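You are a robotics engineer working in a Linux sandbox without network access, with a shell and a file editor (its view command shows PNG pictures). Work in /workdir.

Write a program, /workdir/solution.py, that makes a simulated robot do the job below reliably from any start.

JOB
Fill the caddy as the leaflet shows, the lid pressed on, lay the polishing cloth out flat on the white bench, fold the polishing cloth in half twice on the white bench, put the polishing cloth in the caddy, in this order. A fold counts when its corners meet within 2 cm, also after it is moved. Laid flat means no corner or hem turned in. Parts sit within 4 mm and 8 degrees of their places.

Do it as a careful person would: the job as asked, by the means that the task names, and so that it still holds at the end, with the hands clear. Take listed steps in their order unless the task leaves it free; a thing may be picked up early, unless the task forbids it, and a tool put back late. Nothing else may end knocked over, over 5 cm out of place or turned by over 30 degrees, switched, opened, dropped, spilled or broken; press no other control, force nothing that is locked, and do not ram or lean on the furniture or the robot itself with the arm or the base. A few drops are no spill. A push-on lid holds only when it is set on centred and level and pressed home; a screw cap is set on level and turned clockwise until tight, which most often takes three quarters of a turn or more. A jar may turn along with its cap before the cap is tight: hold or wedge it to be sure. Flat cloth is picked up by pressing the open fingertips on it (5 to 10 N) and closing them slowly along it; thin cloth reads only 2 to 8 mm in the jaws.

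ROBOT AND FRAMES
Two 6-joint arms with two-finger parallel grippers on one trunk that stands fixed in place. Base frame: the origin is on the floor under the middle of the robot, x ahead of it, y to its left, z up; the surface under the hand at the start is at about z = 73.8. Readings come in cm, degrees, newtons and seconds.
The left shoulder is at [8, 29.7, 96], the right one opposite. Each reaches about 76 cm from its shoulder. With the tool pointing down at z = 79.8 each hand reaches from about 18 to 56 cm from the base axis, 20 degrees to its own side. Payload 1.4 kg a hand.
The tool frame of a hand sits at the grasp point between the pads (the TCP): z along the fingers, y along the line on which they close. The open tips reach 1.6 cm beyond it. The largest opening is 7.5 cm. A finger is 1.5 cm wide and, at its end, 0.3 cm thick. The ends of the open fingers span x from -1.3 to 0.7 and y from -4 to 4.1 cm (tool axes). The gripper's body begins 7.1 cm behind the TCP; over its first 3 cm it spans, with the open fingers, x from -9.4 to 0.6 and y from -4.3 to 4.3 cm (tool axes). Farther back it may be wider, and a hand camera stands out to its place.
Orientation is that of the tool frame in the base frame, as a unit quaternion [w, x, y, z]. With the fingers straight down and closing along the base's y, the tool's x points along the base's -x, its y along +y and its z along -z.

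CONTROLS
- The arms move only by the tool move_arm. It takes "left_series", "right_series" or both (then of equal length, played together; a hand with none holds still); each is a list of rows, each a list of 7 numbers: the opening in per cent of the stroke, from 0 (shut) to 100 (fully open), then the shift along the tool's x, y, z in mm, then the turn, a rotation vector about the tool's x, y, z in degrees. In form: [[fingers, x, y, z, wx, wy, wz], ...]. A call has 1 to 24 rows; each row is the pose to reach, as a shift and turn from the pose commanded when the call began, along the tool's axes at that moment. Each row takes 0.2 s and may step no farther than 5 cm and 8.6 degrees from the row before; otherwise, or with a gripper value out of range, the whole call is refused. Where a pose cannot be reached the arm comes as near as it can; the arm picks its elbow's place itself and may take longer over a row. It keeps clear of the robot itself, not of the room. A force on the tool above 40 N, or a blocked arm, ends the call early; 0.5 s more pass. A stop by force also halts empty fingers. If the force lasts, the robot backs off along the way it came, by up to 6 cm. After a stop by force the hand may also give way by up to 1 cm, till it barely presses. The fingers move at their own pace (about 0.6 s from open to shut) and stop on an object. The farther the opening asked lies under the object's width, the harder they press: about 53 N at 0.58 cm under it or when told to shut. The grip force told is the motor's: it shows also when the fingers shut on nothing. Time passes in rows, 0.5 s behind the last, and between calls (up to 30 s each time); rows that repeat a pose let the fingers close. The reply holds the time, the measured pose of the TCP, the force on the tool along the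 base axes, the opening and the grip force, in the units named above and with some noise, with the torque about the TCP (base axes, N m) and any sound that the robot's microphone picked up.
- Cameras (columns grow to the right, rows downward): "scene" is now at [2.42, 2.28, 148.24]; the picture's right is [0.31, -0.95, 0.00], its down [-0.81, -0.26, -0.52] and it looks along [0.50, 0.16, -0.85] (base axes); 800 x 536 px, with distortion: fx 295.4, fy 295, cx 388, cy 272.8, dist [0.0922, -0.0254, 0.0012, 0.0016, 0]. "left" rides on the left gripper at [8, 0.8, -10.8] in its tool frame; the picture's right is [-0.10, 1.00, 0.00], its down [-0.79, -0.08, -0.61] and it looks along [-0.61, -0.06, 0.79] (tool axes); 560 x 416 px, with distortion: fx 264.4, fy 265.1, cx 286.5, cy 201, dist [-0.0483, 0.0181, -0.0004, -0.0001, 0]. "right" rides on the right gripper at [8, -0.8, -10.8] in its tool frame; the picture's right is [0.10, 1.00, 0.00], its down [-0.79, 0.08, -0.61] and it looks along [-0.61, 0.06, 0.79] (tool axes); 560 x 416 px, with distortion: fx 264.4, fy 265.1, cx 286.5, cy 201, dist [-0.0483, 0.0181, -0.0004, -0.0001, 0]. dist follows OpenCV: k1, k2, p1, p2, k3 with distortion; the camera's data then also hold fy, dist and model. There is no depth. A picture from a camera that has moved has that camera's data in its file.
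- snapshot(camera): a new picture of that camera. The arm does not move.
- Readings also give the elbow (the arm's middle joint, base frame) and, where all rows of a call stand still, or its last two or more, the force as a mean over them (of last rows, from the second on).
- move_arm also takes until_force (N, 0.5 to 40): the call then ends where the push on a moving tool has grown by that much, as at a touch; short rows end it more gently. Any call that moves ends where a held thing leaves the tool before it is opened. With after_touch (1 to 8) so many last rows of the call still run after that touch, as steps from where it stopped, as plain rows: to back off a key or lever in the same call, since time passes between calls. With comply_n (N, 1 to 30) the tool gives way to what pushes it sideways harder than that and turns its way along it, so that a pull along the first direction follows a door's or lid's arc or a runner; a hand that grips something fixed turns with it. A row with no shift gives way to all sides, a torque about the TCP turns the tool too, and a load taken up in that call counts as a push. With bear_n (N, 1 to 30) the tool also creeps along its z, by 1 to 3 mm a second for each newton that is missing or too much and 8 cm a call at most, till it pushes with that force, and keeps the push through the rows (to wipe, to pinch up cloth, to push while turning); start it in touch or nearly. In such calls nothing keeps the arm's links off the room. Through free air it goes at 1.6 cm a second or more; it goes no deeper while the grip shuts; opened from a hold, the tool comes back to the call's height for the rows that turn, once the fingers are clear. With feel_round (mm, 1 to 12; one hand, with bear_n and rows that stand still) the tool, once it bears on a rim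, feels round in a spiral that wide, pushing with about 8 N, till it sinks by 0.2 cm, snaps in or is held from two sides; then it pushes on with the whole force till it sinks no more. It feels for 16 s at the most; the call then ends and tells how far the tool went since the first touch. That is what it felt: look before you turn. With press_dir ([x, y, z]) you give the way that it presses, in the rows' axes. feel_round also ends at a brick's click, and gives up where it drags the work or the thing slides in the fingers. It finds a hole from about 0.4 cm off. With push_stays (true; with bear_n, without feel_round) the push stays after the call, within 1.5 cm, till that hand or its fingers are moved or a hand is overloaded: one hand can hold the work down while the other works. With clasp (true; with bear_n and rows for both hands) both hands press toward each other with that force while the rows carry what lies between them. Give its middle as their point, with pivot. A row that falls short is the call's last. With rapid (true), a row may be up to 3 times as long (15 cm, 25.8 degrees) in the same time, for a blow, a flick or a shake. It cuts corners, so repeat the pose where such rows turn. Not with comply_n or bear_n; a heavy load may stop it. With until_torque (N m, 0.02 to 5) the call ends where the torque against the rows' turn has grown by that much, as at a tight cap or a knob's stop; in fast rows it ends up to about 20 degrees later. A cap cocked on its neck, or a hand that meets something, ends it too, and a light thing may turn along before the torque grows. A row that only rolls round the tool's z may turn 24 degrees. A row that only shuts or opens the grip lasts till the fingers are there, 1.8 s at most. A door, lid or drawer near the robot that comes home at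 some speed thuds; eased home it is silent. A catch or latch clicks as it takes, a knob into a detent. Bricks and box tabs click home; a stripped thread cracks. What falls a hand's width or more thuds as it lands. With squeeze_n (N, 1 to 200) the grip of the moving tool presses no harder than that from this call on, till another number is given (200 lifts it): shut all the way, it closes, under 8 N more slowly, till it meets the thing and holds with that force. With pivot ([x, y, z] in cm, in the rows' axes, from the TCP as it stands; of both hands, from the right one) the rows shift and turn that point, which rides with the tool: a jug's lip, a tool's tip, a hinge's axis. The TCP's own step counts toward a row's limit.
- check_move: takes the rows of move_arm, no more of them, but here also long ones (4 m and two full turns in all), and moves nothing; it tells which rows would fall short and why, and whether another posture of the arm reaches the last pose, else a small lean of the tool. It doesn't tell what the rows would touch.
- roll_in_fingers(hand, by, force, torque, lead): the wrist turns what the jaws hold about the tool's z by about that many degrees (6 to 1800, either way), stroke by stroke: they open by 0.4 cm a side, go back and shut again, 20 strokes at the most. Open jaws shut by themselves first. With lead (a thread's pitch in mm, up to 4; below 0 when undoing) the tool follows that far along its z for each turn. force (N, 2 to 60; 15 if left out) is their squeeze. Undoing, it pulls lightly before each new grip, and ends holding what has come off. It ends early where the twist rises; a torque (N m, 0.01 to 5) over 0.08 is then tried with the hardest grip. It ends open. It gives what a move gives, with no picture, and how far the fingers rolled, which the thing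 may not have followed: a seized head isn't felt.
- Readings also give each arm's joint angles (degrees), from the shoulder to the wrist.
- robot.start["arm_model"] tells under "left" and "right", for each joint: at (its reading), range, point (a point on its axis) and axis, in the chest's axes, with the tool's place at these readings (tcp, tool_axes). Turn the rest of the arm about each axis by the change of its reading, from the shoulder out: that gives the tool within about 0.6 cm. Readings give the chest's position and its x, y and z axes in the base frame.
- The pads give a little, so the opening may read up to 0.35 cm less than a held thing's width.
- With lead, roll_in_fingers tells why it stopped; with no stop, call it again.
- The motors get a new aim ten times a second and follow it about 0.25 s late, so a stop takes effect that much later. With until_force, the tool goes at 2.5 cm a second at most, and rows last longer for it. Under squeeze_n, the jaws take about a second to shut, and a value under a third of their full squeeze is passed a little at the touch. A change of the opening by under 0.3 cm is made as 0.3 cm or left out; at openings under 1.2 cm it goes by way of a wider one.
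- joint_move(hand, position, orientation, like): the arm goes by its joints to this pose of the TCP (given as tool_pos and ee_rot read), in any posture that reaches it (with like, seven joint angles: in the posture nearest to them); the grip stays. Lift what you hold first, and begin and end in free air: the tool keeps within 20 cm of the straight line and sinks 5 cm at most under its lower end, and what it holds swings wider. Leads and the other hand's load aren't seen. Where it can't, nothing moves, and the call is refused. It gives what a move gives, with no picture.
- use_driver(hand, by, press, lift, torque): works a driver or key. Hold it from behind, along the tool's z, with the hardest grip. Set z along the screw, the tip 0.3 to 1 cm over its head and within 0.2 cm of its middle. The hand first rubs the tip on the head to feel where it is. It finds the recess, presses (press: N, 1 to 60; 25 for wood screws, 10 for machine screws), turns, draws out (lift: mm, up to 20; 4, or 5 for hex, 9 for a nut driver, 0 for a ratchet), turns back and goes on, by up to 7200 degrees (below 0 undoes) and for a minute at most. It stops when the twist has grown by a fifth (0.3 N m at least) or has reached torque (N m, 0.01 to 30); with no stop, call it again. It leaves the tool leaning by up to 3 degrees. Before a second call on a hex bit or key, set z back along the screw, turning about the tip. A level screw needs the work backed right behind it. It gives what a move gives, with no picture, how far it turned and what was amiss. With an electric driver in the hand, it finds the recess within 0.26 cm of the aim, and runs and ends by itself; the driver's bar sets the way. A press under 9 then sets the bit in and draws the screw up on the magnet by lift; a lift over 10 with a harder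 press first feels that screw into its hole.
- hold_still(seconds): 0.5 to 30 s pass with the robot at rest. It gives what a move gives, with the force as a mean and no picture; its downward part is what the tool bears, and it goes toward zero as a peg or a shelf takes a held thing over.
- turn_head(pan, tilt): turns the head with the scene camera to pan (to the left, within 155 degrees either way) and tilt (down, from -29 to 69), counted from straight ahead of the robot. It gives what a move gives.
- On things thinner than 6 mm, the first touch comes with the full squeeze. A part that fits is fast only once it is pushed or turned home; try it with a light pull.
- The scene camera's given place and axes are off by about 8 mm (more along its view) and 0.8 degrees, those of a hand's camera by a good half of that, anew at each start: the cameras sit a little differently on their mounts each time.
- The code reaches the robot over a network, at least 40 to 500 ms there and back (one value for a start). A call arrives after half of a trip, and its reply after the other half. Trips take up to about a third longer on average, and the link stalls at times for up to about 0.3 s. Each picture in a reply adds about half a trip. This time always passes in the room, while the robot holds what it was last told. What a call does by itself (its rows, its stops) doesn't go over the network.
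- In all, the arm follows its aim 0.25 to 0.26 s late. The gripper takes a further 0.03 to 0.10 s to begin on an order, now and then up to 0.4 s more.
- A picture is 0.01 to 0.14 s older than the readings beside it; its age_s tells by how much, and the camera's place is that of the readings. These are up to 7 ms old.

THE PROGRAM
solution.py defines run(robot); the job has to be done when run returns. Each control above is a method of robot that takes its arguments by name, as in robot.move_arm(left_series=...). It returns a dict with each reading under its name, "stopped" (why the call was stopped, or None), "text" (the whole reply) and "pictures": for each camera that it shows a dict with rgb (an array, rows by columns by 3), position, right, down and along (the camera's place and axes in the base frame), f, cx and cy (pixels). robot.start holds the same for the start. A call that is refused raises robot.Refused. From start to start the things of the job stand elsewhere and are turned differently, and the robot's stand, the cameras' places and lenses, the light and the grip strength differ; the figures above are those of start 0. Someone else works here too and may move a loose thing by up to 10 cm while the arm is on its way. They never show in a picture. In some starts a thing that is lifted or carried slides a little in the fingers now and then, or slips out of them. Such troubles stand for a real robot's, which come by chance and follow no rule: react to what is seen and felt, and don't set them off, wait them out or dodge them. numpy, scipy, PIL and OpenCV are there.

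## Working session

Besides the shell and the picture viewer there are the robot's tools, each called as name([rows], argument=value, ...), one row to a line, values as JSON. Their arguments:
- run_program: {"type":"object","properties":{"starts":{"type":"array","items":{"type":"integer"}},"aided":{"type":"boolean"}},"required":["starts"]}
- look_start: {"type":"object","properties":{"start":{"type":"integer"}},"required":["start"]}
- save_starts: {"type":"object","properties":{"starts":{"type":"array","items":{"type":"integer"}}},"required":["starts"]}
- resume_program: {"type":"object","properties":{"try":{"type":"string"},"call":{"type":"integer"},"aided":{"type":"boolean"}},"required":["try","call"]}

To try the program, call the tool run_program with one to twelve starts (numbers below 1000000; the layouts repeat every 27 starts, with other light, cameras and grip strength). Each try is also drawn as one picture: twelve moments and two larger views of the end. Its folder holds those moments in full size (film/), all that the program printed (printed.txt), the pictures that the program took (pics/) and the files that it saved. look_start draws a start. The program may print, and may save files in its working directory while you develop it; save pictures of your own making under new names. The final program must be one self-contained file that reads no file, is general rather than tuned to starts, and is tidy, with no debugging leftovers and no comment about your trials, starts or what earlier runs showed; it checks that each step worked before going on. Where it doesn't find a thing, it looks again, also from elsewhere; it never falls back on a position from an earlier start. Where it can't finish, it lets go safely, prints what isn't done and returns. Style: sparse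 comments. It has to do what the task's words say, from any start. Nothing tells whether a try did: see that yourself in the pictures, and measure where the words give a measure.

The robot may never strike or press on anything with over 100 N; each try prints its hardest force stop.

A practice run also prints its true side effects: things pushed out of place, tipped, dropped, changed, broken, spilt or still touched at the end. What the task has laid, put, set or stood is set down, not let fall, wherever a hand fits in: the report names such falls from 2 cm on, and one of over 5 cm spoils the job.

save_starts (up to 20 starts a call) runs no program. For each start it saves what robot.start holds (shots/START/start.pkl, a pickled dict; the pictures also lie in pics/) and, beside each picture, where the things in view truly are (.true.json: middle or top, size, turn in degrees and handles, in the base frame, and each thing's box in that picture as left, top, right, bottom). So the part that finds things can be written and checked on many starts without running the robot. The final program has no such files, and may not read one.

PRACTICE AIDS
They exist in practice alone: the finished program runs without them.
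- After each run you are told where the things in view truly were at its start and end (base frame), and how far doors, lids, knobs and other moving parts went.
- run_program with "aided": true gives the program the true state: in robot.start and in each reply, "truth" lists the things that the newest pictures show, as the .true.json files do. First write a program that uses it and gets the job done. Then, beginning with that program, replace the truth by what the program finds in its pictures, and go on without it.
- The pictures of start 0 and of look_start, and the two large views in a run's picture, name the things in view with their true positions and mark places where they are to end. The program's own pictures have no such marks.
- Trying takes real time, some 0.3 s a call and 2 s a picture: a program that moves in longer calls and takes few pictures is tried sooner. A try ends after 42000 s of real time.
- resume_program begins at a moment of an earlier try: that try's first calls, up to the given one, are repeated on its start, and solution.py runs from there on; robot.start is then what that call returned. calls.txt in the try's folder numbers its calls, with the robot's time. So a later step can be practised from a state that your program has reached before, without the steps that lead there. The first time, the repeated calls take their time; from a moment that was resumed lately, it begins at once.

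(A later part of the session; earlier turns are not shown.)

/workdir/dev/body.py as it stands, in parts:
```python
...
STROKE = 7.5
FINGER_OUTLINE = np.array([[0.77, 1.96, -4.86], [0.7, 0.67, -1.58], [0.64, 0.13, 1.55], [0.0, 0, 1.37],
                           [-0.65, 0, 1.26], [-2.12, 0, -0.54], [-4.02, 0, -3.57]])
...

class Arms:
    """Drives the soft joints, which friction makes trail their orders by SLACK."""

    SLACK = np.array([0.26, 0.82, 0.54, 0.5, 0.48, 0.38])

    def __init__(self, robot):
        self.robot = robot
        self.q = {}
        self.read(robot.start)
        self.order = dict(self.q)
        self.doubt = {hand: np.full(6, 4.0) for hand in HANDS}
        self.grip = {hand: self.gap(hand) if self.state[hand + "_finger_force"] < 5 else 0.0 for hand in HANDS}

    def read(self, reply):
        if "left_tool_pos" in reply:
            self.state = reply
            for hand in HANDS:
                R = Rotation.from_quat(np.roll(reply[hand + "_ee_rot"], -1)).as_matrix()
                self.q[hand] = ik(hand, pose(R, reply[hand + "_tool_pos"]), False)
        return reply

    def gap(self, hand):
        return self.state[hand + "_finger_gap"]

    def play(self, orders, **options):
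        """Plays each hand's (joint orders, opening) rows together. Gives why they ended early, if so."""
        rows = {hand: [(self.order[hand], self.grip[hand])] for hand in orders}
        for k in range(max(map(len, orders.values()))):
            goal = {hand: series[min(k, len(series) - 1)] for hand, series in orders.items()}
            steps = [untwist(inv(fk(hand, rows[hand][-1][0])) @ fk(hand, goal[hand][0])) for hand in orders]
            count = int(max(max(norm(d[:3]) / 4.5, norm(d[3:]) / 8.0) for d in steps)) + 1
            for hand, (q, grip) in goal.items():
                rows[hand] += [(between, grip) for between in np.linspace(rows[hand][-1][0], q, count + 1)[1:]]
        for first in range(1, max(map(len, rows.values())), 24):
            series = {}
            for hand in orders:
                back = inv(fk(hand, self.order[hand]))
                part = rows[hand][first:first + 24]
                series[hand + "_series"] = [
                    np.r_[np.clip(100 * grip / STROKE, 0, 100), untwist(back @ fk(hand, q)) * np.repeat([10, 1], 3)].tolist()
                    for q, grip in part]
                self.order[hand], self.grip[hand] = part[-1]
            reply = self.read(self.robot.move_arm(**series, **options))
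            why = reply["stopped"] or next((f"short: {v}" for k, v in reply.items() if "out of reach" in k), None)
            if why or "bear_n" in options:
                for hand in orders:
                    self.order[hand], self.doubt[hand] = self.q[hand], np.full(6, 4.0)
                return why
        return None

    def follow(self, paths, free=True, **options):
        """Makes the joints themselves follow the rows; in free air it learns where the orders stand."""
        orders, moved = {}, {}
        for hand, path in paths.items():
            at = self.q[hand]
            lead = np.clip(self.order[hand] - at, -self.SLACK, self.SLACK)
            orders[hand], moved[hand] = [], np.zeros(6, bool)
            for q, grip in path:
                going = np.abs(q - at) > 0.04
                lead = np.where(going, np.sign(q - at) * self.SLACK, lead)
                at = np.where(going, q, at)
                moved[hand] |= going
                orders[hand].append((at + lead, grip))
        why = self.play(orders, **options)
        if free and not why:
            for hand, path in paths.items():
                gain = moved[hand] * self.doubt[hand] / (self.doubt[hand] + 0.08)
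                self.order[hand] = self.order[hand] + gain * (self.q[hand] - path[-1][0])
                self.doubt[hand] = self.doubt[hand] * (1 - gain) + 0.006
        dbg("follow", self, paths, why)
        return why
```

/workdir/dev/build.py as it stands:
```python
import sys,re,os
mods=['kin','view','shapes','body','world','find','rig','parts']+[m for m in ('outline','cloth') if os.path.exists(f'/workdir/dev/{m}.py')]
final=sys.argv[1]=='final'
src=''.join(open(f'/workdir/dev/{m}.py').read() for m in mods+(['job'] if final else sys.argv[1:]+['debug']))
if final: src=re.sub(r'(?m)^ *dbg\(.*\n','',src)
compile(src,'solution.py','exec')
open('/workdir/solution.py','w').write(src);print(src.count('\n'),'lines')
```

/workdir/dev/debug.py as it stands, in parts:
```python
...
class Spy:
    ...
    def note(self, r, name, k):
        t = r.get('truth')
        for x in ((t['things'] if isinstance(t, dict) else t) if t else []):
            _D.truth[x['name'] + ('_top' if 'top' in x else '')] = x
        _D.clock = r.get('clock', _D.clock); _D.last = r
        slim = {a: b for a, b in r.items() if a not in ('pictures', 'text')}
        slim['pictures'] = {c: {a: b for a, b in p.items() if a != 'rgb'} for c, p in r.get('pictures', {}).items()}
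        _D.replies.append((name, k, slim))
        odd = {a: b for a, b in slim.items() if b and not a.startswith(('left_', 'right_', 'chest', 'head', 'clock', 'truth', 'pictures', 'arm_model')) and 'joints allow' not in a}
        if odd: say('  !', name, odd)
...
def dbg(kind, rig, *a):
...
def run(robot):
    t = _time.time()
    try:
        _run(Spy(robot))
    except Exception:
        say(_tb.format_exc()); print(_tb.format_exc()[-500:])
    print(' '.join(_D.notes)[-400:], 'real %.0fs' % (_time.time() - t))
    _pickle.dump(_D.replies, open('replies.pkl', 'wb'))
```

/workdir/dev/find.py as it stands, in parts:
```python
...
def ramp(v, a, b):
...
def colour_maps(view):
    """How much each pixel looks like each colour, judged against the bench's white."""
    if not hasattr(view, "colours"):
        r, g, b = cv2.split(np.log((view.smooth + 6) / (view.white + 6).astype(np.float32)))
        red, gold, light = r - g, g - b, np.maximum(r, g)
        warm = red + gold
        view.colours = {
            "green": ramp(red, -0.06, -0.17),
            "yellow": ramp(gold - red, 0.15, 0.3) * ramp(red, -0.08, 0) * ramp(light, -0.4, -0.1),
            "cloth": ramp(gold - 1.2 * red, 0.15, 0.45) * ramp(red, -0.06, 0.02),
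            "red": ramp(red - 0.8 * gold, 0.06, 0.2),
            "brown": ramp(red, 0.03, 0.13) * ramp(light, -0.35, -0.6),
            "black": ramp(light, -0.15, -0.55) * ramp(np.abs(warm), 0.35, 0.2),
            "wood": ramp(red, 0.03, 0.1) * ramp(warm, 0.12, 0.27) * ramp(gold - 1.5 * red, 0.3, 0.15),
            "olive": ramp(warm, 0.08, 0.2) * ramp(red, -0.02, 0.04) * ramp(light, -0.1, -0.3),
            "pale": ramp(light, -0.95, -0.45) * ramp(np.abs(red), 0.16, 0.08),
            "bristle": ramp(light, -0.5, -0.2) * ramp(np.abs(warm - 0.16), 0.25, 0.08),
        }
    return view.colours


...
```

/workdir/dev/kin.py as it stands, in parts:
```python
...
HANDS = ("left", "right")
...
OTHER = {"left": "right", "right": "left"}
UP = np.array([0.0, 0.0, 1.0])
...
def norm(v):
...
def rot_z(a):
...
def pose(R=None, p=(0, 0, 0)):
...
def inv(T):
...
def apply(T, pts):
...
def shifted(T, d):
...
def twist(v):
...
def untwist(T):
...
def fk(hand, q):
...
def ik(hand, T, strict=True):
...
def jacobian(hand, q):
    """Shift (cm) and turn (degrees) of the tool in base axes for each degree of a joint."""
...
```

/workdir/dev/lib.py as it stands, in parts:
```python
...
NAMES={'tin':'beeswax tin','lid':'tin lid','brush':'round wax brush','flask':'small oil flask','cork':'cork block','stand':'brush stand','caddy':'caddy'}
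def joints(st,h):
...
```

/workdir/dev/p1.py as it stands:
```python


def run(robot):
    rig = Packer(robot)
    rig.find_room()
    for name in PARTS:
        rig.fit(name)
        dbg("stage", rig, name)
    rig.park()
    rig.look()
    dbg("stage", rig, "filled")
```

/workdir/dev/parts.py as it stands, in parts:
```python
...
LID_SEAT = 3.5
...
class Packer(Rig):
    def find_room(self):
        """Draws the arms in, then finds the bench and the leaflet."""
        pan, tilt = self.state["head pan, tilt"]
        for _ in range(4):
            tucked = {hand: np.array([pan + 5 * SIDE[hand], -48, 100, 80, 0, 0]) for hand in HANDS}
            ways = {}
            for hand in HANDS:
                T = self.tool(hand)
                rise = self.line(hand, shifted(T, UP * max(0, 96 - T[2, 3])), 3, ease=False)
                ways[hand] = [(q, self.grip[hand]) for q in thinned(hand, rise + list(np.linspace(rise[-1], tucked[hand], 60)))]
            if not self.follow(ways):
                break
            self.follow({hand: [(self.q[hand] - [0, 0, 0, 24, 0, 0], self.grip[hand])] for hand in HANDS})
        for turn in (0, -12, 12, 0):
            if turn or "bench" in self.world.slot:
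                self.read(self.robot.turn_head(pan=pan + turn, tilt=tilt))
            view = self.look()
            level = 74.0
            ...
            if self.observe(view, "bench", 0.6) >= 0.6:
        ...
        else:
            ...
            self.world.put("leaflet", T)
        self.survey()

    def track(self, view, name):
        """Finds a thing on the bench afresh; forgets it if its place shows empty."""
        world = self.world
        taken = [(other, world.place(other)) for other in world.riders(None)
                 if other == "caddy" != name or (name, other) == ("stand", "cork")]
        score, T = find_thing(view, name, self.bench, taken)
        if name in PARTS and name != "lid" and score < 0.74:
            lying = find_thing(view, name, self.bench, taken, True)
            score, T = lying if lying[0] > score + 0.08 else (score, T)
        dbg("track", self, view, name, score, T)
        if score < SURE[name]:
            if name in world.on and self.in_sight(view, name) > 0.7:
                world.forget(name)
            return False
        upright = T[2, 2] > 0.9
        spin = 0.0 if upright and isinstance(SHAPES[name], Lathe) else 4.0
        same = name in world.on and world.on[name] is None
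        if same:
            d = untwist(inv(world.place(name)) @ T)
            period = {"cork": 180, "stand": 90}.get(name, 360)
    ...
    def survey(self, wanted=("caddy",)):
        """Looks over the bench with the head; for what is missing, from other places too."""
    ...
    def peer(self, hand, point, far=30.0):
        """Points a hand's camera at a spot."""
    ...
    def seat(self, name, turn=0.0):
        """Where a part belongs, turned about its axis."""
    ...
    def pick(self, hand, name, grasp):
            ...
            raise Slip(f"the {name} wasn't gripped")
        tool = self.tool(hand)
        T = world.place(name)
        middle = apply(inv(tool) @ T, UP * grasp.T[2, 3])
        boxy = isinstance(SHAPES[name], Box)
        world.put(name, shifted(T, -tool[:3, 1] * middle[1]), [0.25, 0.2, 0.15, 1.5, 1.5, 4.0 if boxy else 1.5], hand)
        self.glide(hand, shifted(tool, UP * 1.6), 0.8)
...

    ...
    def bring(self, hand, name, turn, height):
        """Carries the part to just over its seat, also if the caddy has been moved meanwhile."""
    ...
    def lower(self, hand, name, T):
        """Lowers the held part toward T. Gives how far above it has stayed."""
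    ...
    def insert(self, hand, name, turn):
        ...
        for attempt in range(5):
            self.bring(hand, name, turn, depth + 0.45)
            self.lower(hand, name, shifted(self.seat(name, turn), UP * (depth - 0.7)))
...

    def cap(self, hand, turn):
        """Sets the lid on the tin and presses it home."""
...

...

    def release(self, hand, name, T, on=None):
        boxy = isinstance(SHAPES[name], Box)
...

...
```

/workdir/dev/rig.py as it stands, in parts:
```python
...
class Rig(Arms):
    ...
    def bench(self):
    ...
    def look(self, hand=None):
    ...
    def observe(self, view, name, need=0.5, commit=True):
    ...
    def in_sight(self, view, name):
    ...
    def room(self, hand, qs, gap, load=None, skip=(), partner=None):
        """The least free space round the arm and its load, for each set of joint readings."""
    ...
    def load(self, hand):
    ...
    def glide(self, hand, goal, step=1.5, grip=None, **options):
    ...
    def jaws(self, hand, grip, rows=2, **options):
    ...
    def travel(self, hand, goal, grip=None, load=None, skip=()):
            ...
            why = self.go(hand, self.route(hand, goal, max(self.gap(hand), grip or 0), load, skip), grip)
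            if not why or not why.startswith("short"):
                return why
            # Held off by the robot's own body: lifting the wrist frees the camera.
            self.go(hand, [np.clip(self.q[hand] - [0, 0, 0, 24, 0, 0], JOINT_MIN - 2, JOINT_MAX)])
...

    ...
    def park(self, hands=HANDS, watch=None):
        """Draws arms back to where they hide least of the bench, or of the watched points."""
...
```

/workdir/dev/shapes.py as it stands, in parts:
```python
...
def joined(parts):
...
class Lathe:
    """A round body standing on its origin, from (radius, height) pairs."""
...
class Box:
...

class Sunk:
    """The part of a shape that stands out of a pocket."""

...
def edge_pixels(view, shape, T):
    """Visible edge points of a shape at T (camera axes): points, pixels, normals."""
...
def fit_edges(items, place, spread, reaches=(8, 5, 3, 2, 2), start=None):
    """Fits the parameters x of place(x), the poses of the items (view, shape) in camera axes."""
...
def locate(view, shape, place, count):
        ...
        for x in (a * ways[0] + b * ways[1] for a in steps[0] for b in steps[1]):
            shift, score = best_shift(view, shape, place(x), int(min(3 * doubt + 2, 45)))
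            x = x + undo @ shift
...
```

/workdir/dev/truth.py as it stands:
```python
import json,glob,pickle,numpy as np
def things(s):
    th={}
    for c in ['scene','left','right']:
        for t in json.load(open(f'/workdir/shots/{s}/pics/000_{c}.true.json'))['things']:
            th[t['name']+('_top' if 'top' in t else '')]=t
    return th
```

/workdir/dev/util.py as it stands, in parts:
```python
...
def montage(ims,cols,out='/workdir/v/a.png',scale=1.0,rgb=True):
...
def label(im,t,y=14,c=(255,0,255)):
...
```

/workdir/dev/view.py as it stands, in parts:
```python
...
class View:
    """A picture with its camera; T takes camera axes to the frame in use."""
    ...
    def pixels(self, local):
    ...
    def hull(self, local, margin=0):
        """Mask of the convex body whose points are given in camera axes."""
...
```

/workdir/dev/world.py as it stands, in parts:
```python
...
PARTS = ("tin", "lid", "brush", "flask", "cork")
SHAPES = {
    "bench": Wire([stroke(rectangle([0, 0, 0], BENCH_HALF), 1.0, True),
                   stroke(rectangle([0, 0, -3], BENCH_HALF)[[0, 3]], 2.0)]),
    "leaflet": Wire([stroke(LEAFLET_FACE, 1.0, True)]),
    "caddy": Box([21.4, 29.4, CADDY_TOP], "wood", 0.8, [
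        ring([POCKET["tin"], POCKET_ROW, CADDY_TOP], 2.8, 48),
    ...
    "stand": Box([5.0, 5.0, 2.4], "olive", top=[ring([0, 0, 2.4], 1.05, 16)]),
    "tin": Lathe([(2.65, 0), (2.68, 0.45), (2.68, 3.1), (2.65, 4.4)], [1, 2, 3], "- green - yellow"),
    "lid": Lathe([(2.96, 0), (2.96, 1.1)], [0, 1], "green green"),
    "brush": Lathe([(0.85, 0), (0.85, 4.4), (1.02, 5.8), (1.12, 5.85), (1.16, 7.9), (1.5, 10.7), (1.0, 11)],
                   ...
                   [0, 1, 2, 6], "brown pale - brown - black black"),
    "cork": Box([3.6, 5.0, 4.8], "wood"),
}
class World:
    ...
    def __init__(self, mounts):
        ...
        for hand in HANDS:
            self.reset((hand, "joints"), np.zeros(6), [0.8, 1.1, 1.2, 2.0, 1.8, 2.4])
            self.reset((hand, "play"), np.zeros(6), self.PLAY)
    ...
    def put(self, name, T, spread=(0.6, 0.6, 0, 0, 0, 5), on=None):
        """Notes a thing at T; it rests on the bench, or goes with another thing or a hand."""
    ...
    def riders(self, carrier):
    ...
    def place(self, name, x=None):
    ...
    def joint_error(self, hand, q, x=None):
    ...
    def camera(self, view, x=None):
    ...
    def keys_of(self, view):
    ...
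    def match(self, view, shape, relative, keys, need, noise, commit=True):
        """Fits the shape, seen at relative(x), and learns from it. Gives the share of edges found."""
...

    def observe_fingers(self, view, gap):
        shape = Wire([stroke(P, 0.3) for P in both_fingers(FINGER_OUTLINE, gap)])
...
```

```bash
cd /workdir && cat > dev/t7.py <<'E'
from lib import *
def tau(h,st):
    J=jacobian(h,joints(st,h));return np.degrees(J[:3].T)@st[h+'_wrist_force']/100+J[3:].T@st[h+'_wrist_torque']
L=[e for e in pickle.load(open('runs/006_start3/log.pkl','rb')) if e['name']=='move_arm']
for e in L[-12:-3]+L[14:18]+L[28:31]: print(joints(e['state'],'left')-ik('left',e['aim']['left'],False),tau('left',e['state']))
for f,ks in (('010_start6',(54,55,60)),('010_start3',(64,70))):
    R=pickle.load(open(f'runs/{f}/replies.pkl','rb'))
    for k in ks: print(k,tau('right',R[k][2]),R[k][2]['right_finger_gap'])
print(R[65][2]['stopped'])
ims=[cv2.imread(f) for f in sorted(glob.glob('runs/010_start7/o*tin.jpg'))[:1]+['runs/010_start3/pics/062_right.png','runs/010_start6/pics/052_right.png']]
montage(ims,3,rgb=False,scale=.9)
E
python dev/t7.py
```

```text
[-0.13 -0.9   0.25 -0.32 -0.32 -0.28] [ 0.09 -0.28  0.42  0.46  0.01  0.05]
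[-0.21 -0.95  0.51 -0.7  -0.18 -0.48] [ 0.56 -0.5  -0.18  0.09  0.18  0.03]
[-0.21 -1.13  0.07  0.33 -0.18 -0.48] [-0.06 -0.66 -0.23  0.15 -0.11  0.01]
[-0.21 -0.96 -0.29  0.42 -0.18 -0.48] [ 0.15 -0.53  0.21  0.46  0.03  0.05]
[-0.21 -1.05 -0.16  0.28 -0.18 -0.48] [ 0.31 -0.66  0.24  0.5   0.1   0.07]
[-0.21 -2.49 -0.35  2.   -0.18 -0.48] [-0.19 -2.54 -0.86  0.41 -0.22 -0.  ]
[-0.21 -4.07 -0.45  3.58 -0.18 -0.38] [-0.09 -4.2  -0.5   1.42 -0.24  0.04]
[-0.11 -5.6  -0.45  5.22 -0.18  0.12] [ 0.08 -6.27 -0.52  2.23 -0.22  0.13]
[-0.01 -5.   -1.65  4.62 -1.68  0.42] [ 0.33 -7.24 -2.95  0.78 -0.21  0.09]
[ 0.38 -0.74  0.45 -0.51 -0.77 -0.29] [0.6  0.75 1.88 1.29 0.16 0.03]
[ 0.38 -0.94  0.75 -0.61 -0.47 -0.19] [0.47 1.39 3.35 2.3  0.07 0.01]
[ 0.18 -0.54  0.35 -0.31 -0.27  0.11] [-0.06  0.16  0.33  0.17 -0.06 -0.04]
[-0.02 -0.24  0.15 -0.21  0.03  0.31] [-0.14  0.02  0.14  0.12 -0.04  0.  ]
[-0.52  1.06 -0.55  0.49  0.83  0.61] [-0.37  0.03 -1.09 -1.   -0.1   0.03]
[-0.22  0.96 -0.55  0.49  0.33  0.31] [-0.13 -0.52 -1.87 -1.42  0.    0.03]
[-0.42  1.16 -0.65  0.49  0.63  0.11] [-0.35  0.29 -0.22 -0.37 -0.12 -0.04]
54 [-0.54 -8.12 -5.73 -1.59 -0.07  0.03] 5.83
55 [ 0.    0.09  0.59  0.7  -0.01 -0.04] 6.82
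60 [-0.11 -8.65 -5.69 -1.3   0.14  0.05] 5.8
64 [-0.16 -5.38 -1.32 -0.58 -0.17  0.01] 5.74
70 [-0.43 -4.14 -2.26 -1.51 -0.14 -0.13] 0.0
stopped in row 1 (right hand): the force on the tool passed its limit at 44 N (the readings are from after the stop); the commanded pose is now the measured one[ WARN:0@0.260] global loadsave.cpp:275 findDecoder imread_('runs/010_start6/pics/052_right.png'): can't open/read file: check file path/integrity
Traceback (most recent call last):
  File "/workdir/dev/t7.py", line 11, in <module>
    montage(ims,3,rgb=False,scale=.9)
    ~~~~~~~^^^^^^^^^^^^^^^^^^^^^^^^^^
  File "/workdir/dev/util.py", line 4, in montage
    ims=[cv2.resize(i,None,fx=scale,fy=scale,interpolation=cv2.INTER_AREA if scale<1 else cv2.INTER_CUBIC) for i in ims]
         ~~~~~~~~~~^^^^^^^^^^^^^^^^^^^^^^^^^^^^^^^^^^^^^^^^^^^^^^^^^^^^^^^^^^^^^^^^^^^^^^^^^^^^^^^^^^^^^^^
cv2.error: OpenCV(4.12.0) /io/opencv/modules/imgproc/src/resize.cpp:4208: error: (-215:Assertion failed) !ssize.empty() in function 'resize'
```

View /workdir/v/a.png

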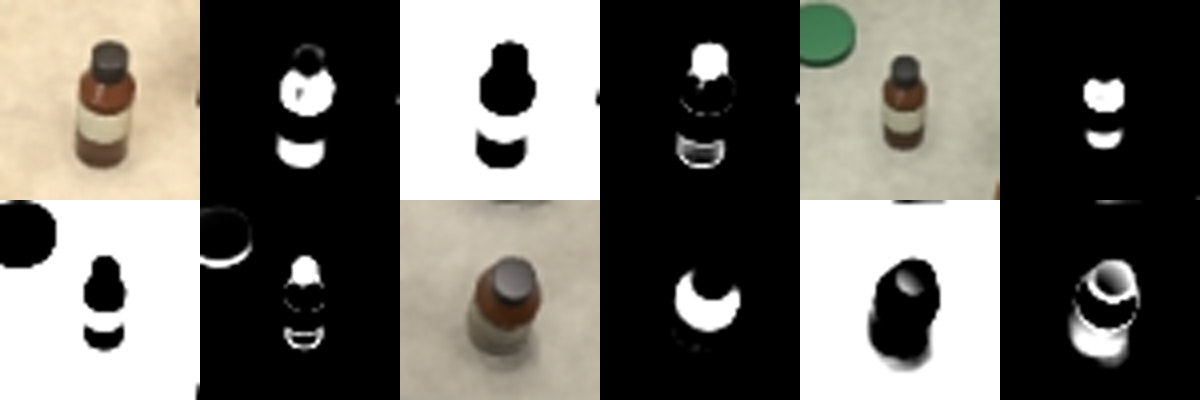

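```bash
cd /workdir && ls runs/010_start6/pics/*.png | xargs -n1 basename | tr '\n' ' '; grep -c . runs/010_start6/calls.txt; cat >> dev/lib.py <<'E'
def run_dir(n,s): return glob.glob(f'/workdir/runs/{int(n):03d}_start{s}*')[0]
_R={}
def replies(d):
    if d not in _R: _R[d]=pickle.load(open(d+'/replies.pkl','rb'))
    return _R[d]
def looks(d): return [k for k,r in enumerate(replies(d)) if r[0]=='snapshot']
def get_view(d,n):
    name,k,r=replies(d)[n];cam=k['camera'];p=dict(r['pictures'][cam])
    F=[f for f in sorted(glob.glob(d+'/pics/*.png'),key=lambda f:int(os.path.basename(f).split('_')[0])) if not os.path.basename(f).startswith('000')]
    L=looks(d);p['rgb']=cv2.imread(F[L.index(n)-len(L)])[:,:,::-1].copy()
    v=View(p);v.hand=None if cam=='scene' else cam;i=v.info=r.get('view');v.n=n
    if i:
        v.T=i['T'];v.white=i['white'];v.clear=np.unpackbits(i['clear'])[:v.height*v.width].reshape(v.height,v.width)>0
    t=r.get('truth');v.truth={x['name']+('_top' if 'top' in x else ''):x for x in ((t['things'] if isinstance(t,dict) else t) if t else [])}
    return v
E
cat > dev/sh.py <<'E'
from lib import *
# sh.py cols scale run:start:call,call ...
ims=[]
for a in sys.argv[3:]:
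    n,s,c=a.split(':');d=run_dir(n,s)
    for k in c.split(','):
        if '-' in k:
            lo,hi=map(int,k.split('-'));ks=[x for x in looks(d) if lo<=x<=hi]
        elif k.isdigit(): ks=[int(k)]
        else:
            ims+=[label(cv2.imread(f)[:,:,::-1],os.path.basename(f)[:-4]) for f in sorted(glob.glob(f'{d}/{k}*.jpg'))];continue
        for x in ks:
            im=get_view(d,x).rgb
            if im.shape[1]==800: im=im[20:436,120:680]
            ims.append(label(im,f'{s}:{x}'))
montage(ims,int(sys.argv[1]),scale=float(sys.argv[2]))
E
python dev/sh.py 3 .9 10:7:o008 10:3:62 10:6:52
```

```text
000_left.png 000_right.png 000_scene.png 001_left.png 002_right.png 004_scene.png 005_scene.png 008_right.png 010_right.png 012_right.png 014_right.png 020_right.png 023_right.png 025_right.png 027_right.png 029_right.png 032_right.png 034_right.png 036_right.png 038_right.png 044_right.png 046_right.png 049_right.png 053_right.png 056_right.png 058_right.png 060_right.png 074_right.png 077_right.png 079_scene.png 67
```

View /workdir/v/a.png

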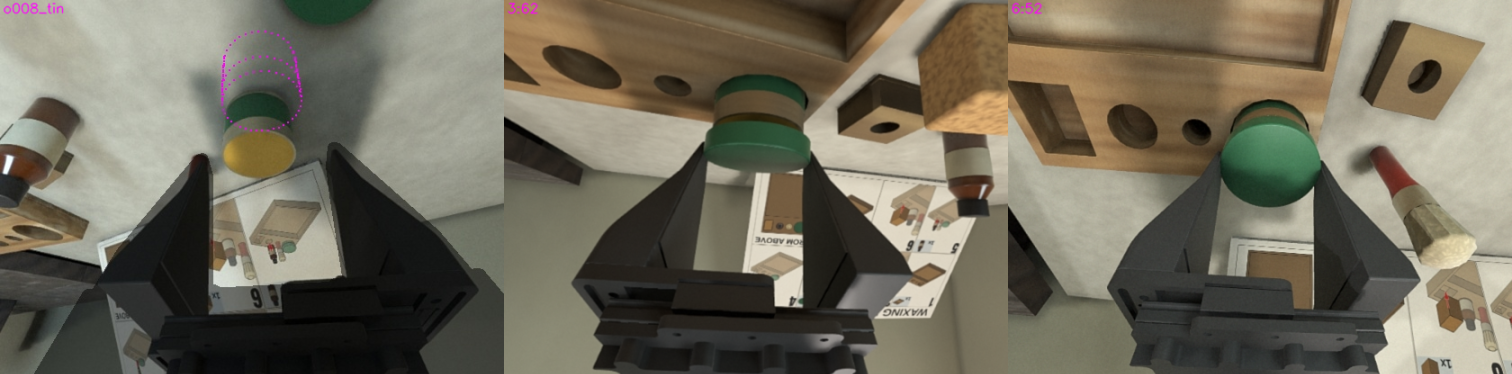

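```bash
cd /workdir && cat > dev/t8.py <<'E'
from lib import *
def truthT(t,n):
    return pose(rot_z(t['yaw']),np.array(t['centre'])-UP*SHAPES[n].height/2)
for a in sys.argv[1:]:
  d=run_dir(*a.split(':'))
  for k in looks(d)[4:]:
    v=get_view(d,k)
    if not v.hand or 'caddy' not in v.truth: continue
    C=v.info['things']['caddy'];T0=inv(v.T)@C;clear=v.clear.copy()
    for n,T in v.info['things'].items():
        if n in PARTS: v.clear&=~v.hull(apply(inv(v.T)@T,SHAPES[n].corners),3)
    f=fit_edges([(v,SHAPES['caddy'])],lambda x:[T0@twist(x)],[1]*6,(6,4,3,2,2))
    if f.support[0]<.85 or f.counts[0]<100: continue
    v.clear=clear;Tc=T0@twist(f.x);out='%s %d cad %.2f'%(a,k,f.support[0])
    for n in PARTS:
        t=v.truth.get(NAMES[n])
        if not t or t['tilt']>3: continue
        P=Tc@inv(truthT(v.truth['caddy'],'caddy'))@truthT(t,n)
        if norm(P[:3,3])>24: continue
        sh=SHAPES[n];rel=(inv(Tc)@P)[2,3]
        if .4<rel<.8: sh=Sunk(sh,2.4)
        g=fit_edges([(v,sh)],lambda x:[P@twist(x)],[1,1,1,1,1,2],(6,4,3,2,2))
        if g.support[0]>.6 and g.counts[0]>40: out+=' | %s %.2f d%.0f ratio %.3f'%(n,g.support[0],norm(P[:3,3]),norm((P@twist(g.x))[:3,3])/norm(P[:3,3]))
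    if '|' in out: print(out)
print({n:v.truth[N]['size'] for n,N in NAMES.items() if N in v.truth})
E
python dev/t8.py 10:6 10:3
```

```text
10:6 20 cad 0.97 | tin 0.88 d17 ratio 0.988
10:6 22 cad 0.96 | tin 0.93 d17 ratio 0.990 | brush 0.88 d24 ratio 0.973
10:6 24 cad 0.96 | tin 0.83 d17 ratio 0.987 | brush 0.91 d24 ratio 0.981
10:6 26 cad 0.97 | tin 0.86 d17 ratio 0.987 | brush 0.92 d24 ratio 0.978
10:6 28 cad 0.96 | tin 0.85 d17 ratio 0.987 | brush 0.91 d24 ratio 0.977
10:6 30 cad 0.97 | tin 0.88 d17 ratio 0.990 | brush 0.91 d24 ratio 0.981
10:6 32 cad 0.97 | tin 0.83 d17 ratio 0.989 | brush 0.92 d24 ratio 0.983
10:6 34 cad 0.96 | tin 0.78 d17 ratio 0.981 | brush 0.83 d23 ratio 0.991
10:6 38 cad 0.97 | tin 0.96 d21 ratio 0.999
10:6 48 cad 0.97 | lid 0.96 d15 ratio 1.015
10:6 50 cad 0.97 | lid 0.90 d15 ratio 1.012 | brush 0.87 d24 ratio 0.972
10:6 52 cad 0.96 | lid 0.98 d15 ratio 1.010 | brush 0.83 d24 ratio 0.989
10:6 63 cad 0.89 | tin 0.86 d17 ratio 0.925 | lid 0.89 d14 ratio 1.021 | brush 0.95 d21 ratio 0.985
10:3 9 cad 0.96 | brush 0.77 d21 ratio 0.978 | cork 0.78 d23 ratio 1.010
10:3 13 cad 0.98 | tin 0.64 d17 ratio 0.988 | brush 0.77 d20 ratio 0.979
10:3 17 cad 0.97 | tin 0.78 d17 ratio 0.987 | cork 0.94 d22 ratio 1.027
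10:3 19 cad 0.97 | tin 0.73 d17 ratio 0.987 | cork 0.93 d22 ratio 1.027
10:3 21 cad 0.95 | tin 0.64 d17 ratio 0.984 | cork 0.94 d22 ratio 1.027
10:3 23 cad 0.98 | tin 0.80 d17 ratio 0.992 | cork 0.90 d22 ratio 1.027
10:3 25 cad 0.97 | tin 0.78 d17 ratio 0.992 | cork 0.96 d22 ratio 1.027
10:3 28 cad 0.97 | tin 0.74 d17 ratio 0.991 | cork 0.88 d23 ratio 1.026
10:3 30 cad 0.97 | tin 0.81 d17 ratio 0.993 | cork 0.95 d22 ratio 1.028
10:3 32 cad 0.97 | tin 0.79 d17 ratio 0.991 | cork 0.92 d22 ratio 1.029
10:3 34 cad 0.97 | tin 0.79 d17 ratio 0.990 | cork 0.90 d22 ratio 1.028
10:3 36 cad 0.98 | tin 0.65 d17 ratio 0.992 | cork 0.92 d21 ratio 1.028
10:3 40 cad 0.97 | tin 0.90 d20 ratio 1.000 | cork 0.94 d23 ratio 1.026
10:3 54 cad 0.96 | tin 0.80 d18 ratio 0.988 | lid 0.73 d14 ratio 1.016 | cork 0.74 d19 ratio 1.017
10:3 56 cad 0.95 | tin 0.66 d17 ratio 0.982 | lid 0.86 d14 ratio 1.031 | cork 0.66 d18 ratio 1.029
10:3 58 cad 0.96 | lid 0.84 d14 ratio 1.039 | cork 0.69 d19 ratio 1.033
10:3 60 cad 0.96 | lid 0.82 d14 ratio 1.037 | cork 0.67 d19 ratio 1.032
10:3 62 cad 0.96 | lid 0.90 d14 ratio 1.032 | cork 0.69 d18 ratio 1.031
10:3 73 cad 0.96 | cork 0.73 d20 ratio 1.033
{'tin': [5.4, 5.4, 4.4], 'lid': [6.0, 5.9, 1.1], 'brush': [3.0, 3.0, 11.0], 'flask': [3.2, 3.2, 8.3], 'cork': [3.6, 5.0, 4.8], 'stand': [5.0, 5.0, 2.4], 'caddy': [21.4, 29.4, 3.0]}
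```

```bash
cd /workdir && cat > dev/t9.py <<'E'
from lib import *
def truthT(t,n):
    return pose(rot_z(t['yaw']),np.array(t['centre'])-UP*t['size'][2]/2)
ims=[]
for a in sys.argv[1:]:
    r,s,k,n=a.split(':');d=run_dir(r,s);v=get_view(d,int(k))
    C=v.info['things']['caddy'];T0=inv(v.T)@C;clear=v.clear.copy()
    for m,T in v.info['things'].items():
        if m in PARTS: v.clear&=~v.hull(apply(inv(v.T)@T,SHAPES[m].corners),3)
    f=fit_edges([(v,SHAPES['caddy'])],lambda x:[T0@twist(x)],[1]*6,(6,4,3,2,2));v.clear=clear;Tc=T0@twist(f.x)
    P=Tc@inv(truthT(v.truth['caddy'],'caddy'))@truthT(v.truth[NAMES[n]],n)
    c=v.pixels(apply(P,UP*SHAPES[n].height/2)).astype(int);x0,y0=np.clip(c-80,0,[400,256])
    im=cv2.resize(v.rgb[y0:y0+160,x0:x0+160],None,fx=3,fy=3,interpolation=cv2.INTER_CUBIC);im=np.uint8(255*(im/255)**.7)
    for sh,T in ((SHAPES[n],P),(SHAPES['caddy'],Tc)):
        for p in edge_pixels(v,sh,T)[1]: cv2.circle(im,tuple(np.round((p-[x0,y0]+.5)*3-.5).astype(int)),1,(255,0,255),-1)
    ims.append(im)
montage(ims,3)
E
python dev/t9.py 10:3:62:lid 10:3:23:cork 10:3:23:tin
```

```text
(no output)
```

View /workdir/v/a.png

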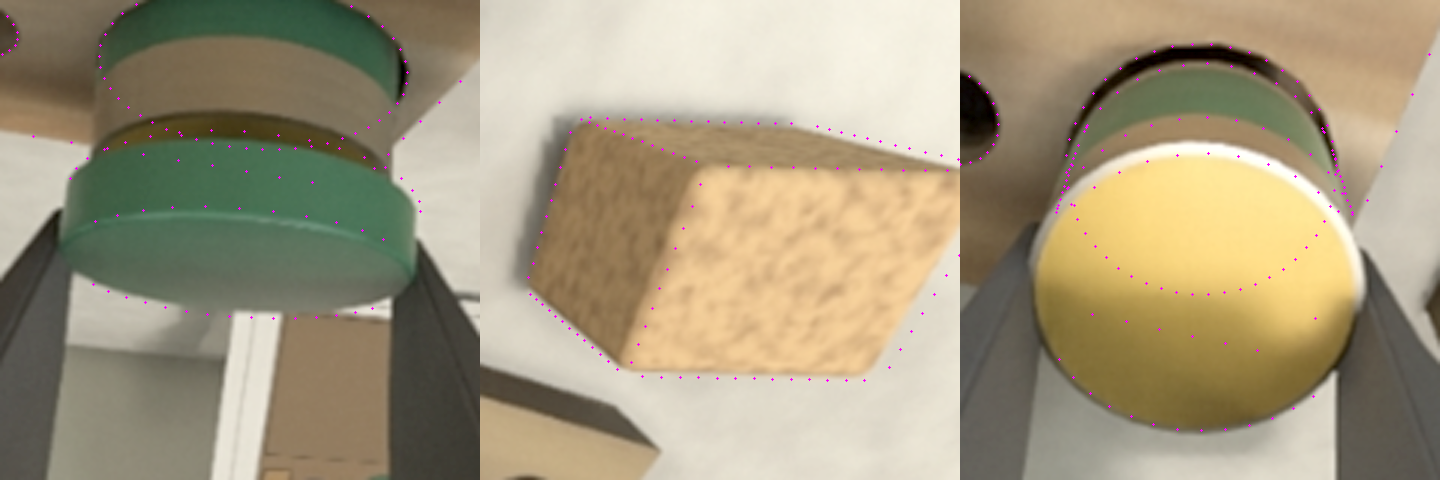

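```bash
cd /workdir && python - <<'E'
s=open('dev/body.py').read()
a=s.index("class Arms:")
s=s[:a]+'''class Arms:
    """Drives the soft joints. Friction makes each trail its order by a slack, which is learnt on the way."""

    STIFFNESS = np.array([1.3, 1.25, 1.3, 0.37, 0.25, 0.25])

    def __init__(self, robot):
        self.robot = robot
        self.q, self.heard = {}, []
        self.read(robot.start)
        self.order = dict(self.q)
        self.synced = dict.fromkeys(HANDS, False)
        self.way = {hand: np.zeros(6) for hand in HANDS}
        self.lag = {hand: np.c_[np.zeros(6), [0.26, 0.88, 0.56, 0.5, 0.48, 0.38]] for hand in HANDS}
        self.doubt = {hand: np.tile(np.diag([0.1, 0.02]), (6, 1, 1)) for hand in HANDS}
        self.grip = {hand: self.gap(hand) if self.state[hand + "_finger_force"] < 5 else 0.0 for hand in HANDS}

    def read(self, reply):
        if "left_tool_pos" in reply:
            self.state = reply
            for hand in HANDS:
                R = Rotation.from_quat(np.roll(reply[hand + "_ee_rot"], -1)).as_matrix()
                self.q[hand] = ik(hand, pose(R, reply[hand + "_tool_pos"]), False)
        if reply.get("heard"):
            self.heard.append(str(reply["heard"]))
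        return reply

    def gap(self, hand):
        return self.state[hand + "_finger_gap"]

    def sync(self, hand):
        """Makes the commanded pose a known one; for a hand in free air."""
        if not self.synced[hand]:
            q = self.q[hand]
            T = fk(hand, q)
            try:
                reply = self.robot.joint_move(hand=hand, position=T[:3, 3].tolist(),
                                              orientation=np.roll(Rotation.from_matrix(T[:3, :3]).as_quat(), 1).tolist())
            except self.robot.Refused:
                return
            self.read(reply)
            self.order[hand], self.way[hand], self.synced[hand] = q, np.zeros(6), not reply["stopped"]
            self.lag[hand][:, 0] = 0

    def play(self, orders, **options):
        """Plays each hand's (joint orders, opening) rows together. Gives why they ended early, if so."""
        rows = {hand: [(self.order[hand], self.grip[hand])] for hand in orders}
        for k in range(max(map(len, orders.values()))):
            goal = {hand: series[min(k, len(series) - 1)] for hand, series in orders.items()}
            steps = [untwist(inv(fk(hand, rows[hand][-1][0])) @ fk(hand, goal[hand][0])) for hand in orders]
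            count = int(max(max(norm(d[:3]) / 4.5, norm(d[3:]) / 8.0) for d in steps)) + 1
            for hand, (q, grip) in goal.items():
                rows[hand] += [(between, grip) for between in np.linspace(rows[hand][-1][0], q, count + 1)[1:]]
        scale = np.repeat([10, 1], 3)
        for first in range(1, max(map(len, rows.values())), 24):
            series = {}
            for hand in orders:
                back = inv(fk(hand, self.order[hand]))
                part = rows[hand][first:first + 24]
                series[hand + "_series"] = [
                    np.r_[np.clip(100 * grip / STROKE, 0, 100), untwist(back @ fk(hand, q)) * scale].tolist()
                    for q, grip in part]
                self.order[hand], self.grip[hand] = part[-1]
            reply = self.read(self.robot.move_arm(**series, **options))
            why = reply["stopped"] or next((f"short: {v}" for k, v in reply.items() if "out of reach" in k), None)
            if why:
                for hand in orders:
                    self.order[hand], self.way[hand], self.synced[hand] = self.q[hand], np.zeros(6), False
                return why
        return None

    def follow(self, paths, free=True, **options):
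        """Makes the joints themselves follow the rows; learns from where they end up if the hand is free."""
        orders, moved, start = {}, {}, dict(self.q)
        for hand, path in paths.items():
            at, (sag, slack) = self.q[hand], self.lag[hand].T
            orders[hand], moved[hand] = [], np.zeros(6, bool)
            for q, grip in path:
                going = np.abs(q - at) > 0.04
                self.way[hand] = np.where(going, np.sign(q - at), self.way[hand])
                at = np.where(going, q, at)
                moved[hand] |= going
                orders[hand].append((at + sag + self.way[hand] * slack * np.where(moved[hand], 1, 0.7), grip))
        why = self.play(orders, **options)
        for hand, path in paths.items() if free and not why else []:
            miss, P = path[-1][0] - self.q[hand], self.doubt[hand]
            drift = 0.012 + min(0.003 * norm(self.q[hand] - start[hand]), 0.08) if self.synced[hand] else 1.0
            P += np.array([0.3, 1, 1, 1, 0.4, 0.4])[:, None, None] * np.diag([drift, 0.0003])
            H = np.c_[np.ones(6), self.way[hand]] * moved[hand][:, None]
            spread = (P @ H[..., None])[..., 0]
            gain = spread / ((spread * H).sum(1, keepdims=True) + 0.04)
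            self.lag[hand] += gain * miss[:, None]
            P -= gain[..., None] * spread[:, None]
        dbg("follow", self, paths, why)
        return why

    def pushing(self, hand, q, force):
        """The orders with which the tool, held at q, pushes with this force."""
        torque = np.degrees(jacobian(hand, q)[:3].T) @ force / 100
        sag, slack = self.lag[hand].T
        return q + sag + torque / self.STIFFNESS + slack * np.clip(torque / self.STIFFNESS, -1, 1) * 0.6
'''
open('dev/body.py','w').write(s)

s=open('dev/shapes.py').read()
s=s.replace('''class Sunk:''','''class Group:
    def __init__(self, members):
        self.members = members

    def edges(self, eye):
        parts = [shape.edges(apply(inv(T), eye)) for shape, T in self.members]
        return joined([(apply(T, P), D @ T[:3, :3].T) for (P, D), (_, T) in zip(parts, self.members)])


class Sunk:''')
s=s.replace("int(min(3 * doubt + 2, 45))","int(min(3 * doubt + 2, 70))")
open('dev/shapes.py','w').write(s)

s=open('dev/world.py').read()
s=s.replace("[0.8, 1.1, 1.2, 2.0, 1.8, 2.4]","[0.9, 1.3, 1.6, 2.8, 2.2, 2.6]")
s=s.replace('''    def observe_fingers(''','''    def observe_all(self, view):
        """Learns the camera's pose from all that stands on the bench together."""
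        names = [name for name in self.on if self.on[name] not in HANDS and name != "leaflet"]
        back = inv(self.place("bench"))
        group = Group([(SHAPES[name], back @ self.place(name)) for name in names + ["bench"]])
        return self.match(view, group, lambda x: inv(self.camera(view, x)) @ self.place("bench", x),
                          self.keys_of(view) + ["bench"], 0.25, [0.35] * 3 + [0.4] * 3)

    def observe_fingers(''')
open('dev/world.py','w').write(s)

s=open('dev/rig.py').read()
s=s.replace('''            if not why or not why.startswith("short"):
                return why
''','''            if not why and not self.synced[hand] and self.room(hand, [self.q[hand]], self.gap(hand), load)[0] > 1.5:
                self.sync(hand)
            if not why or not why.startswith("short"):
                return why
''')
open('dev/rig.py','w').write(s)

s=open('dev/parts.py').read()
s=s.replace('''        for turn in (0, -12, 12, 0):''','''        for hand in HANDS:
            self.sync(hand)
        for turn in (0, -12, 12, 0):''')
s=s.replace('''        self.survey()

    def track''','''        self.survey()

    def calibrate(self, hand):
        """Learns where a hand truly is by looking at the things that the head has seen."""
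        self.park([OTHER[hand]])
        things = [self.world.place(name)[:3, 3] for name in self.world.riders(None) if name != "leaflet"]
        middle, count = np.mean(things, 0), 0
        for aside, far in ((0, 32), (-14, 28), (10, 28), (0, 40), (-20, 40)):
            if self.peer(hand, middle + self.bench[:3, 1] * aside, far):
                view = self.look(hand)
                support = self.world.observe_all(view)
                dbg("calibrate", self, hand, support, self.world.joint_error(hand, self.q[hand]))
                if support >= 0.25:
                    count += 1
                    for name in ["bench"] + self.world.riders(None):
                        if name == "bench" or (name != "leaflet" and self.in_sight(view, name) > 0.5):
                            self.observe(view, name, 0.6)
            if count == 2:
                return

    def track''')
s=s.replace('''        world.put(name, shifted(T, -tool[:3, 1] * middle[1]),''','''        self.doubt[hand][1:4, 0, 0] += 0.15
        world.put(name, shifted(T, -tool[:3, 1] * middle[1]),''')
a=s.index("    def cap(");b=s.index("    def release(")
s=s[:a]+'''    def press(self, hand, forces):
        """Pushes straight down, harder and harder, till something snaps home."""
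        q, self.heard = self.q[hand], []
        for force in forces:
            order = self.pushing(hand, q, -UP * force)
            why = self.play({hand: [(between, self.grip[hand]) for between in np.linspace(self.order[hand], order, 4)[1:]]})
            dbg("say", self, hand, f"press {force}")
            if why or self.snapped() or norm((fk(hand, q) - fk(hand, self.q[hand]))[:2, 3]) > 0.8:
                break
        q = self.q[hand]
        self.play({hand: [(self.pushing(hand, q, -UP * share * force), self.grip[hand]) for share in (0.6, 0.25, 0)]})
        self.way[hand] = np.zeros(6)
        return self.snapped()

    def snapped(self):
        return any("snap" in sound or "click" in sound for sound in self.heard)

    def cap(self, hand, turn):
        """Sets the lid on the tin and presses it home, if need be with the shut fingertips."""
        self.bring(hand, "lid", turn, SHAPES["tin"].height - LID_SEAT + 0.3)
        self.lower(hand, "lid", shifted(self.seat("lid", turn), UP * 0.2))
        home = self.press(hand, (4, 10, 16, 22, 28))
        self.release(hand, "lid", self.seat("lid", turn), "caddy")
        if not home:
            R = self.tool(hand)[:3, :3]
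            tips = FINGER_OUTLINE[2:] * [1, 0, 1] @ R.T
            over = pose(R, apply(self.seat("lid"), UP * SHAPES["lid"].height) - tips[np.argmin(tips[:, 2])])
            self.jaws(hand, 0.0)
            self.glide(hand, shifted(over, UP * 1.5))
            self.glide(hand, over, 0.5, free=False)
            home = self.press(hand, (8, 16, 24, 32))
            self.glide(hand, shifted(over, UP * 3.5))
            self.jaws(hand, STROKE)
        return home

'''+s[b:]
s=s.replace('''        tool = self.tool(hand)
        top = apply(T, SHAPES''','''        self.doubt[hand][1:4, 0, 0] += 0.15
        tool = self.tool(hand)
        top = apply(T, SHAPES''')
s=s.replace("self.bring(hand, name, turn, depth + 0.45)","self.bring(hand, name, turn, depth + 0.35)")
open('dev/parts.py','w').write(s)
s=open('dev/world.py').read()
s=s.replace('''Lathe([(2.65, 0), (2.68, 0.45), (2.68, 3.1), (2.65, 4.4)], [1, 2, 3], "- green - yellow")''','''Lathe([(2.68, 0), (2.7, 0.45), (2.7, 3.1), (2.68, 4.32)], [1, 2, 3], "- green - yellow")''')
s=s.replace('''Lathe([(2.96, 0), (2.96, 1.1)], [0, 1], "green green")''','''Lathe([(2.94, 0), (2.94, 0.95), (2.84, 1.08)], [0, 2], "green - green")''')
s=s.replace("Box([3.6, 5.0, 4.8]","Box([3.5, 4.9, 4.75]")
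open('dev/world.py','w').write(s)
s=open('dev/find.py').read()
s=s.replace('''ramp(red, -0.08, 0) * ramp(light, -0.4, -0.1)''','''ramp(red, -0.08, 0) * ramp(light, -0.9, -0.5)''')
open('dev/find.py','w').write(s)
s=open('dev/debug.py').read()
s=s.replace("and 'joints allow' not in a}","and 'joints allow' not in a and 'stops so far' not in a}").replace("print(_tb.format_exc()[-500:])","print(_tb.format_exc().splitlines()[-1])")
open('dev/debug.py','w').write(s)
s=open('dev/p1.py').read()
s=s.replace("    for name in PARTS","    for hand in HANDS:\n        rig.calibrate(hand)\n    for name in PARTS")
open('dev/p1.py','w').write(s)
E
python dev/build.py p1
```

```text
1761 lines
```

run_program(starts=[6,3,7], aided=true)

```text
start 6: the program ran to its end; ended at 354 s after 272 calls; force stops 0; side effects: none; picture: runs/011_start6/film.png
truly, at the start (base frame, cm): caddy middle [41.1, -39.0, 76.3], turned -96.0 degrees; beeswax tin middle [47.1, -10.5, 77.0], turned -134.0 degrees; round wax brush middle [55.7, -23.1, 80.3], turned -132.0 degrees; small oil flask middle [50.2, 0.3, 79.0], turned -85.0 degrees; cork block middle [42.8, 7.1, 77.2], turned 31.0 degrees; tin lid middle [31.5, -5.5, 75.4], turned 1.0 degrees; polishing cloth middle [41.5, 18.8, 76.9], its own corners [[45.2, 16.0, 74.9], [50.5, 23.3, 75.0], [39.0, 19.3, 80.3], [30.4, 14.9, 74.9]], 26% lying open; white bench top [58.0, -11.7, 74.8], turned -102.0 degrees; caddy top [37.1, -38.6, 75.4], turned -96.0 degrees; brush stand middle [48.6, -23.0, 76.0], turned -102.0 degrees
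truly, at the end (base frame, cm): caddy middle [41.0, -39.0, 76.3], turned -96.0 degrees; beeswax tin middle [52.6, -33.1, 77.6], turned -170.0 degrees; round wax brush middle [52.1, -38.1, 80.9], turned -147.0 degrees; small oil flask middle [51.5, -42.5, 79.6], turned 172.0 degrees; cork block middle [50.9, -47.8, 77.8], turned -96.0 degrees; tin lid middle [52.6, -33.1, 79.5], turned -60.0 degrees; polishing cloth middle [41.5, 18.8, 76.9], its own corners [[45.2, 16.0, 74.9], [50.5, 23.3, 75.0], [39.0, 19.3, 80.3], [30.4, 14.9, 74.9]], 26% lying open; white bench top [58.0, -11.7, 74.8], turned -102.0 degrees; caddy top [37.1, -38.6, 75.4], turned -96.0 degrees; sawdust sack middle [16.9, -81.1, 84.0]; black bag middle [-3.8, -79.7, 81.2]
tin@41 43:the lid wasn't where it had been seen lid@74 brush@95 105:the flask has slipped flask@152 219:the cork didn't go into its pocket cork@270 filled@272 real 337s

start 3: the program ran to its end; ended at 237 s after 172 calls; force stops 0; side effects: none; picture: runs/011_start3/film.png
truly, at the start (base frame, cm): caddy middle [38.9, -30.1, 74.5], turned -96.0 degrees; beeswax tin middle [38.7, -8.6, 75.2], turned 177.0 degrees; round wax brush middle [37.3, -0.1, 78.5], turned -103.0 degrees; small oil flask middle [54.3, -4.5, 77.2], turned -39.0 degrees; cork block middle [45.6, -13.1, 75.4], turned -171.0 degrees; tin lid middle [63.9, 1.7, 73.6], turned 84.0 degrees; polishing cloth middle [48.8, 32.1, 75.2], its own corners [[54.7, 28.9, 73.1], [58.0, 35.3, 74.0], [48.8, 36.9, 77.3], [39.2, 24.1, 73.2]], 19% lying open; white bench top [60.6, -2.1, 73.0], turned -96.0 degrees; caddy top [34.9, -29.7, 73.6], turned -96.0 degrees; brush stand middle [52.3, -14.2, 74.2], turned -96.0 degrees
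truly, at the end (base frame, cm): caddy middle [38.9, -30.1, 74.5], turned -96.0 degrees; beeswax tin middle [50.5, -24.0, 75.8], turned 163.0 degrees; round wax brush middle [49.8, -29.1, 79.1], turned -139.0 degrees; small oil flask middle [49.3, -33.6, 77.8], turned -13.0 degrees; cork block middle [48.8, -39.4, 77.0], turned 84.0 degrees; tin lid middle [50.5, -24.0, 77.7], turned 78.0 degrees; polishing cloth middle [48.8, 32.1, 75.2], its own corners [[54.7, 28.9, 73.1], [58.0, 35.3, 74.0], [48.8, 36.9, 77.3], [39.2, 24.1, 73.2]], 19% lying open; white bench top [60.6, -2.1, 73.0], turned -96.0 degrees; caddy top [34.9, -29.7, 73.6], turned -96.0 degrees; sawdust sack middle [26.7, -75.3, 82.2]
tin@40 lid@75 brush@101 flask@146 cork@170 filled@172 real 217s

start 7: the program ran to its end; ended at 275 s after 193 calls; force stops 0; side effects: none; picture: runs/011_start7/film.png
truly, at the start (base frame, cm): caddy middle [53.3, -23.3, 76.4], turned -96.0 degrees; beeswax tin middle [61.7, 17.6, 77.1], turned 18.0 degrees; round wax brush middle [64.2, 10.0, 80.4], turned 146.0 degrees; small oil flask middle [54.2, 3.0, 79.1], turned -13.0 degrees; cork block middle [45.8, 9.5, 77.3], turned -10.0 degrees; tin lid middle [53.8, 25.2, 75.5], turned -84.0 degrees; polishing cloth middle [39.6, 37.1, 77.3], its own corners [[42.9, 33.4, 75.0], [48.8, 41.9, 75.8], [41.4, 41.6, 79.3], [27.8, 36.1, 75.1]], 20% lying open; white bench top [61.0, 10.1, 75.0], turned -82.0 degrees; caddy top [49.3, -22.9, 75.5], turned -96.0 degrees; brush stand middle [56.0, -3.8, 76.1], turned -82.0 degrees
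truly, at the end (base frame, cm): caddy middle [53.3, -23.3, 76.4], turned -96.0 degrees; beeswax tin middle [64.7, -17.2, 77.7], turned -47.0 degrees; round wax brush middle [64.2, -22.4, 81.0], turned 71.0 degrees; small oil flask middle [63.9, -26.9, 79.7], turned 11.0 degrees; cork block middle [63.2, -32.2, 77.9], turned -96.0 degrees; tin lid middle [64.7, -17.2, 79.6], turned -148.0 degrees; polishing cloth middle [39.6, 37.1, 77.3], its own corners [[42.9, 33.4, 75.0], [48.8, 41.9, 75.8], [41.4, 41.6, 79.3], [27.8, 36.1, 75.1]], 20% lying open; white bench top [61.0, 10.1, 75.0], turned -82.0 degrees; caddy top [49.3, -22.9, 75.5], turned -96.0 degrees; sawdust sack middle [46.8, -69.4, 84.1]
tin@65 lid@107 brush@146 flask@168 cork@191 filled@193 real 236s
```

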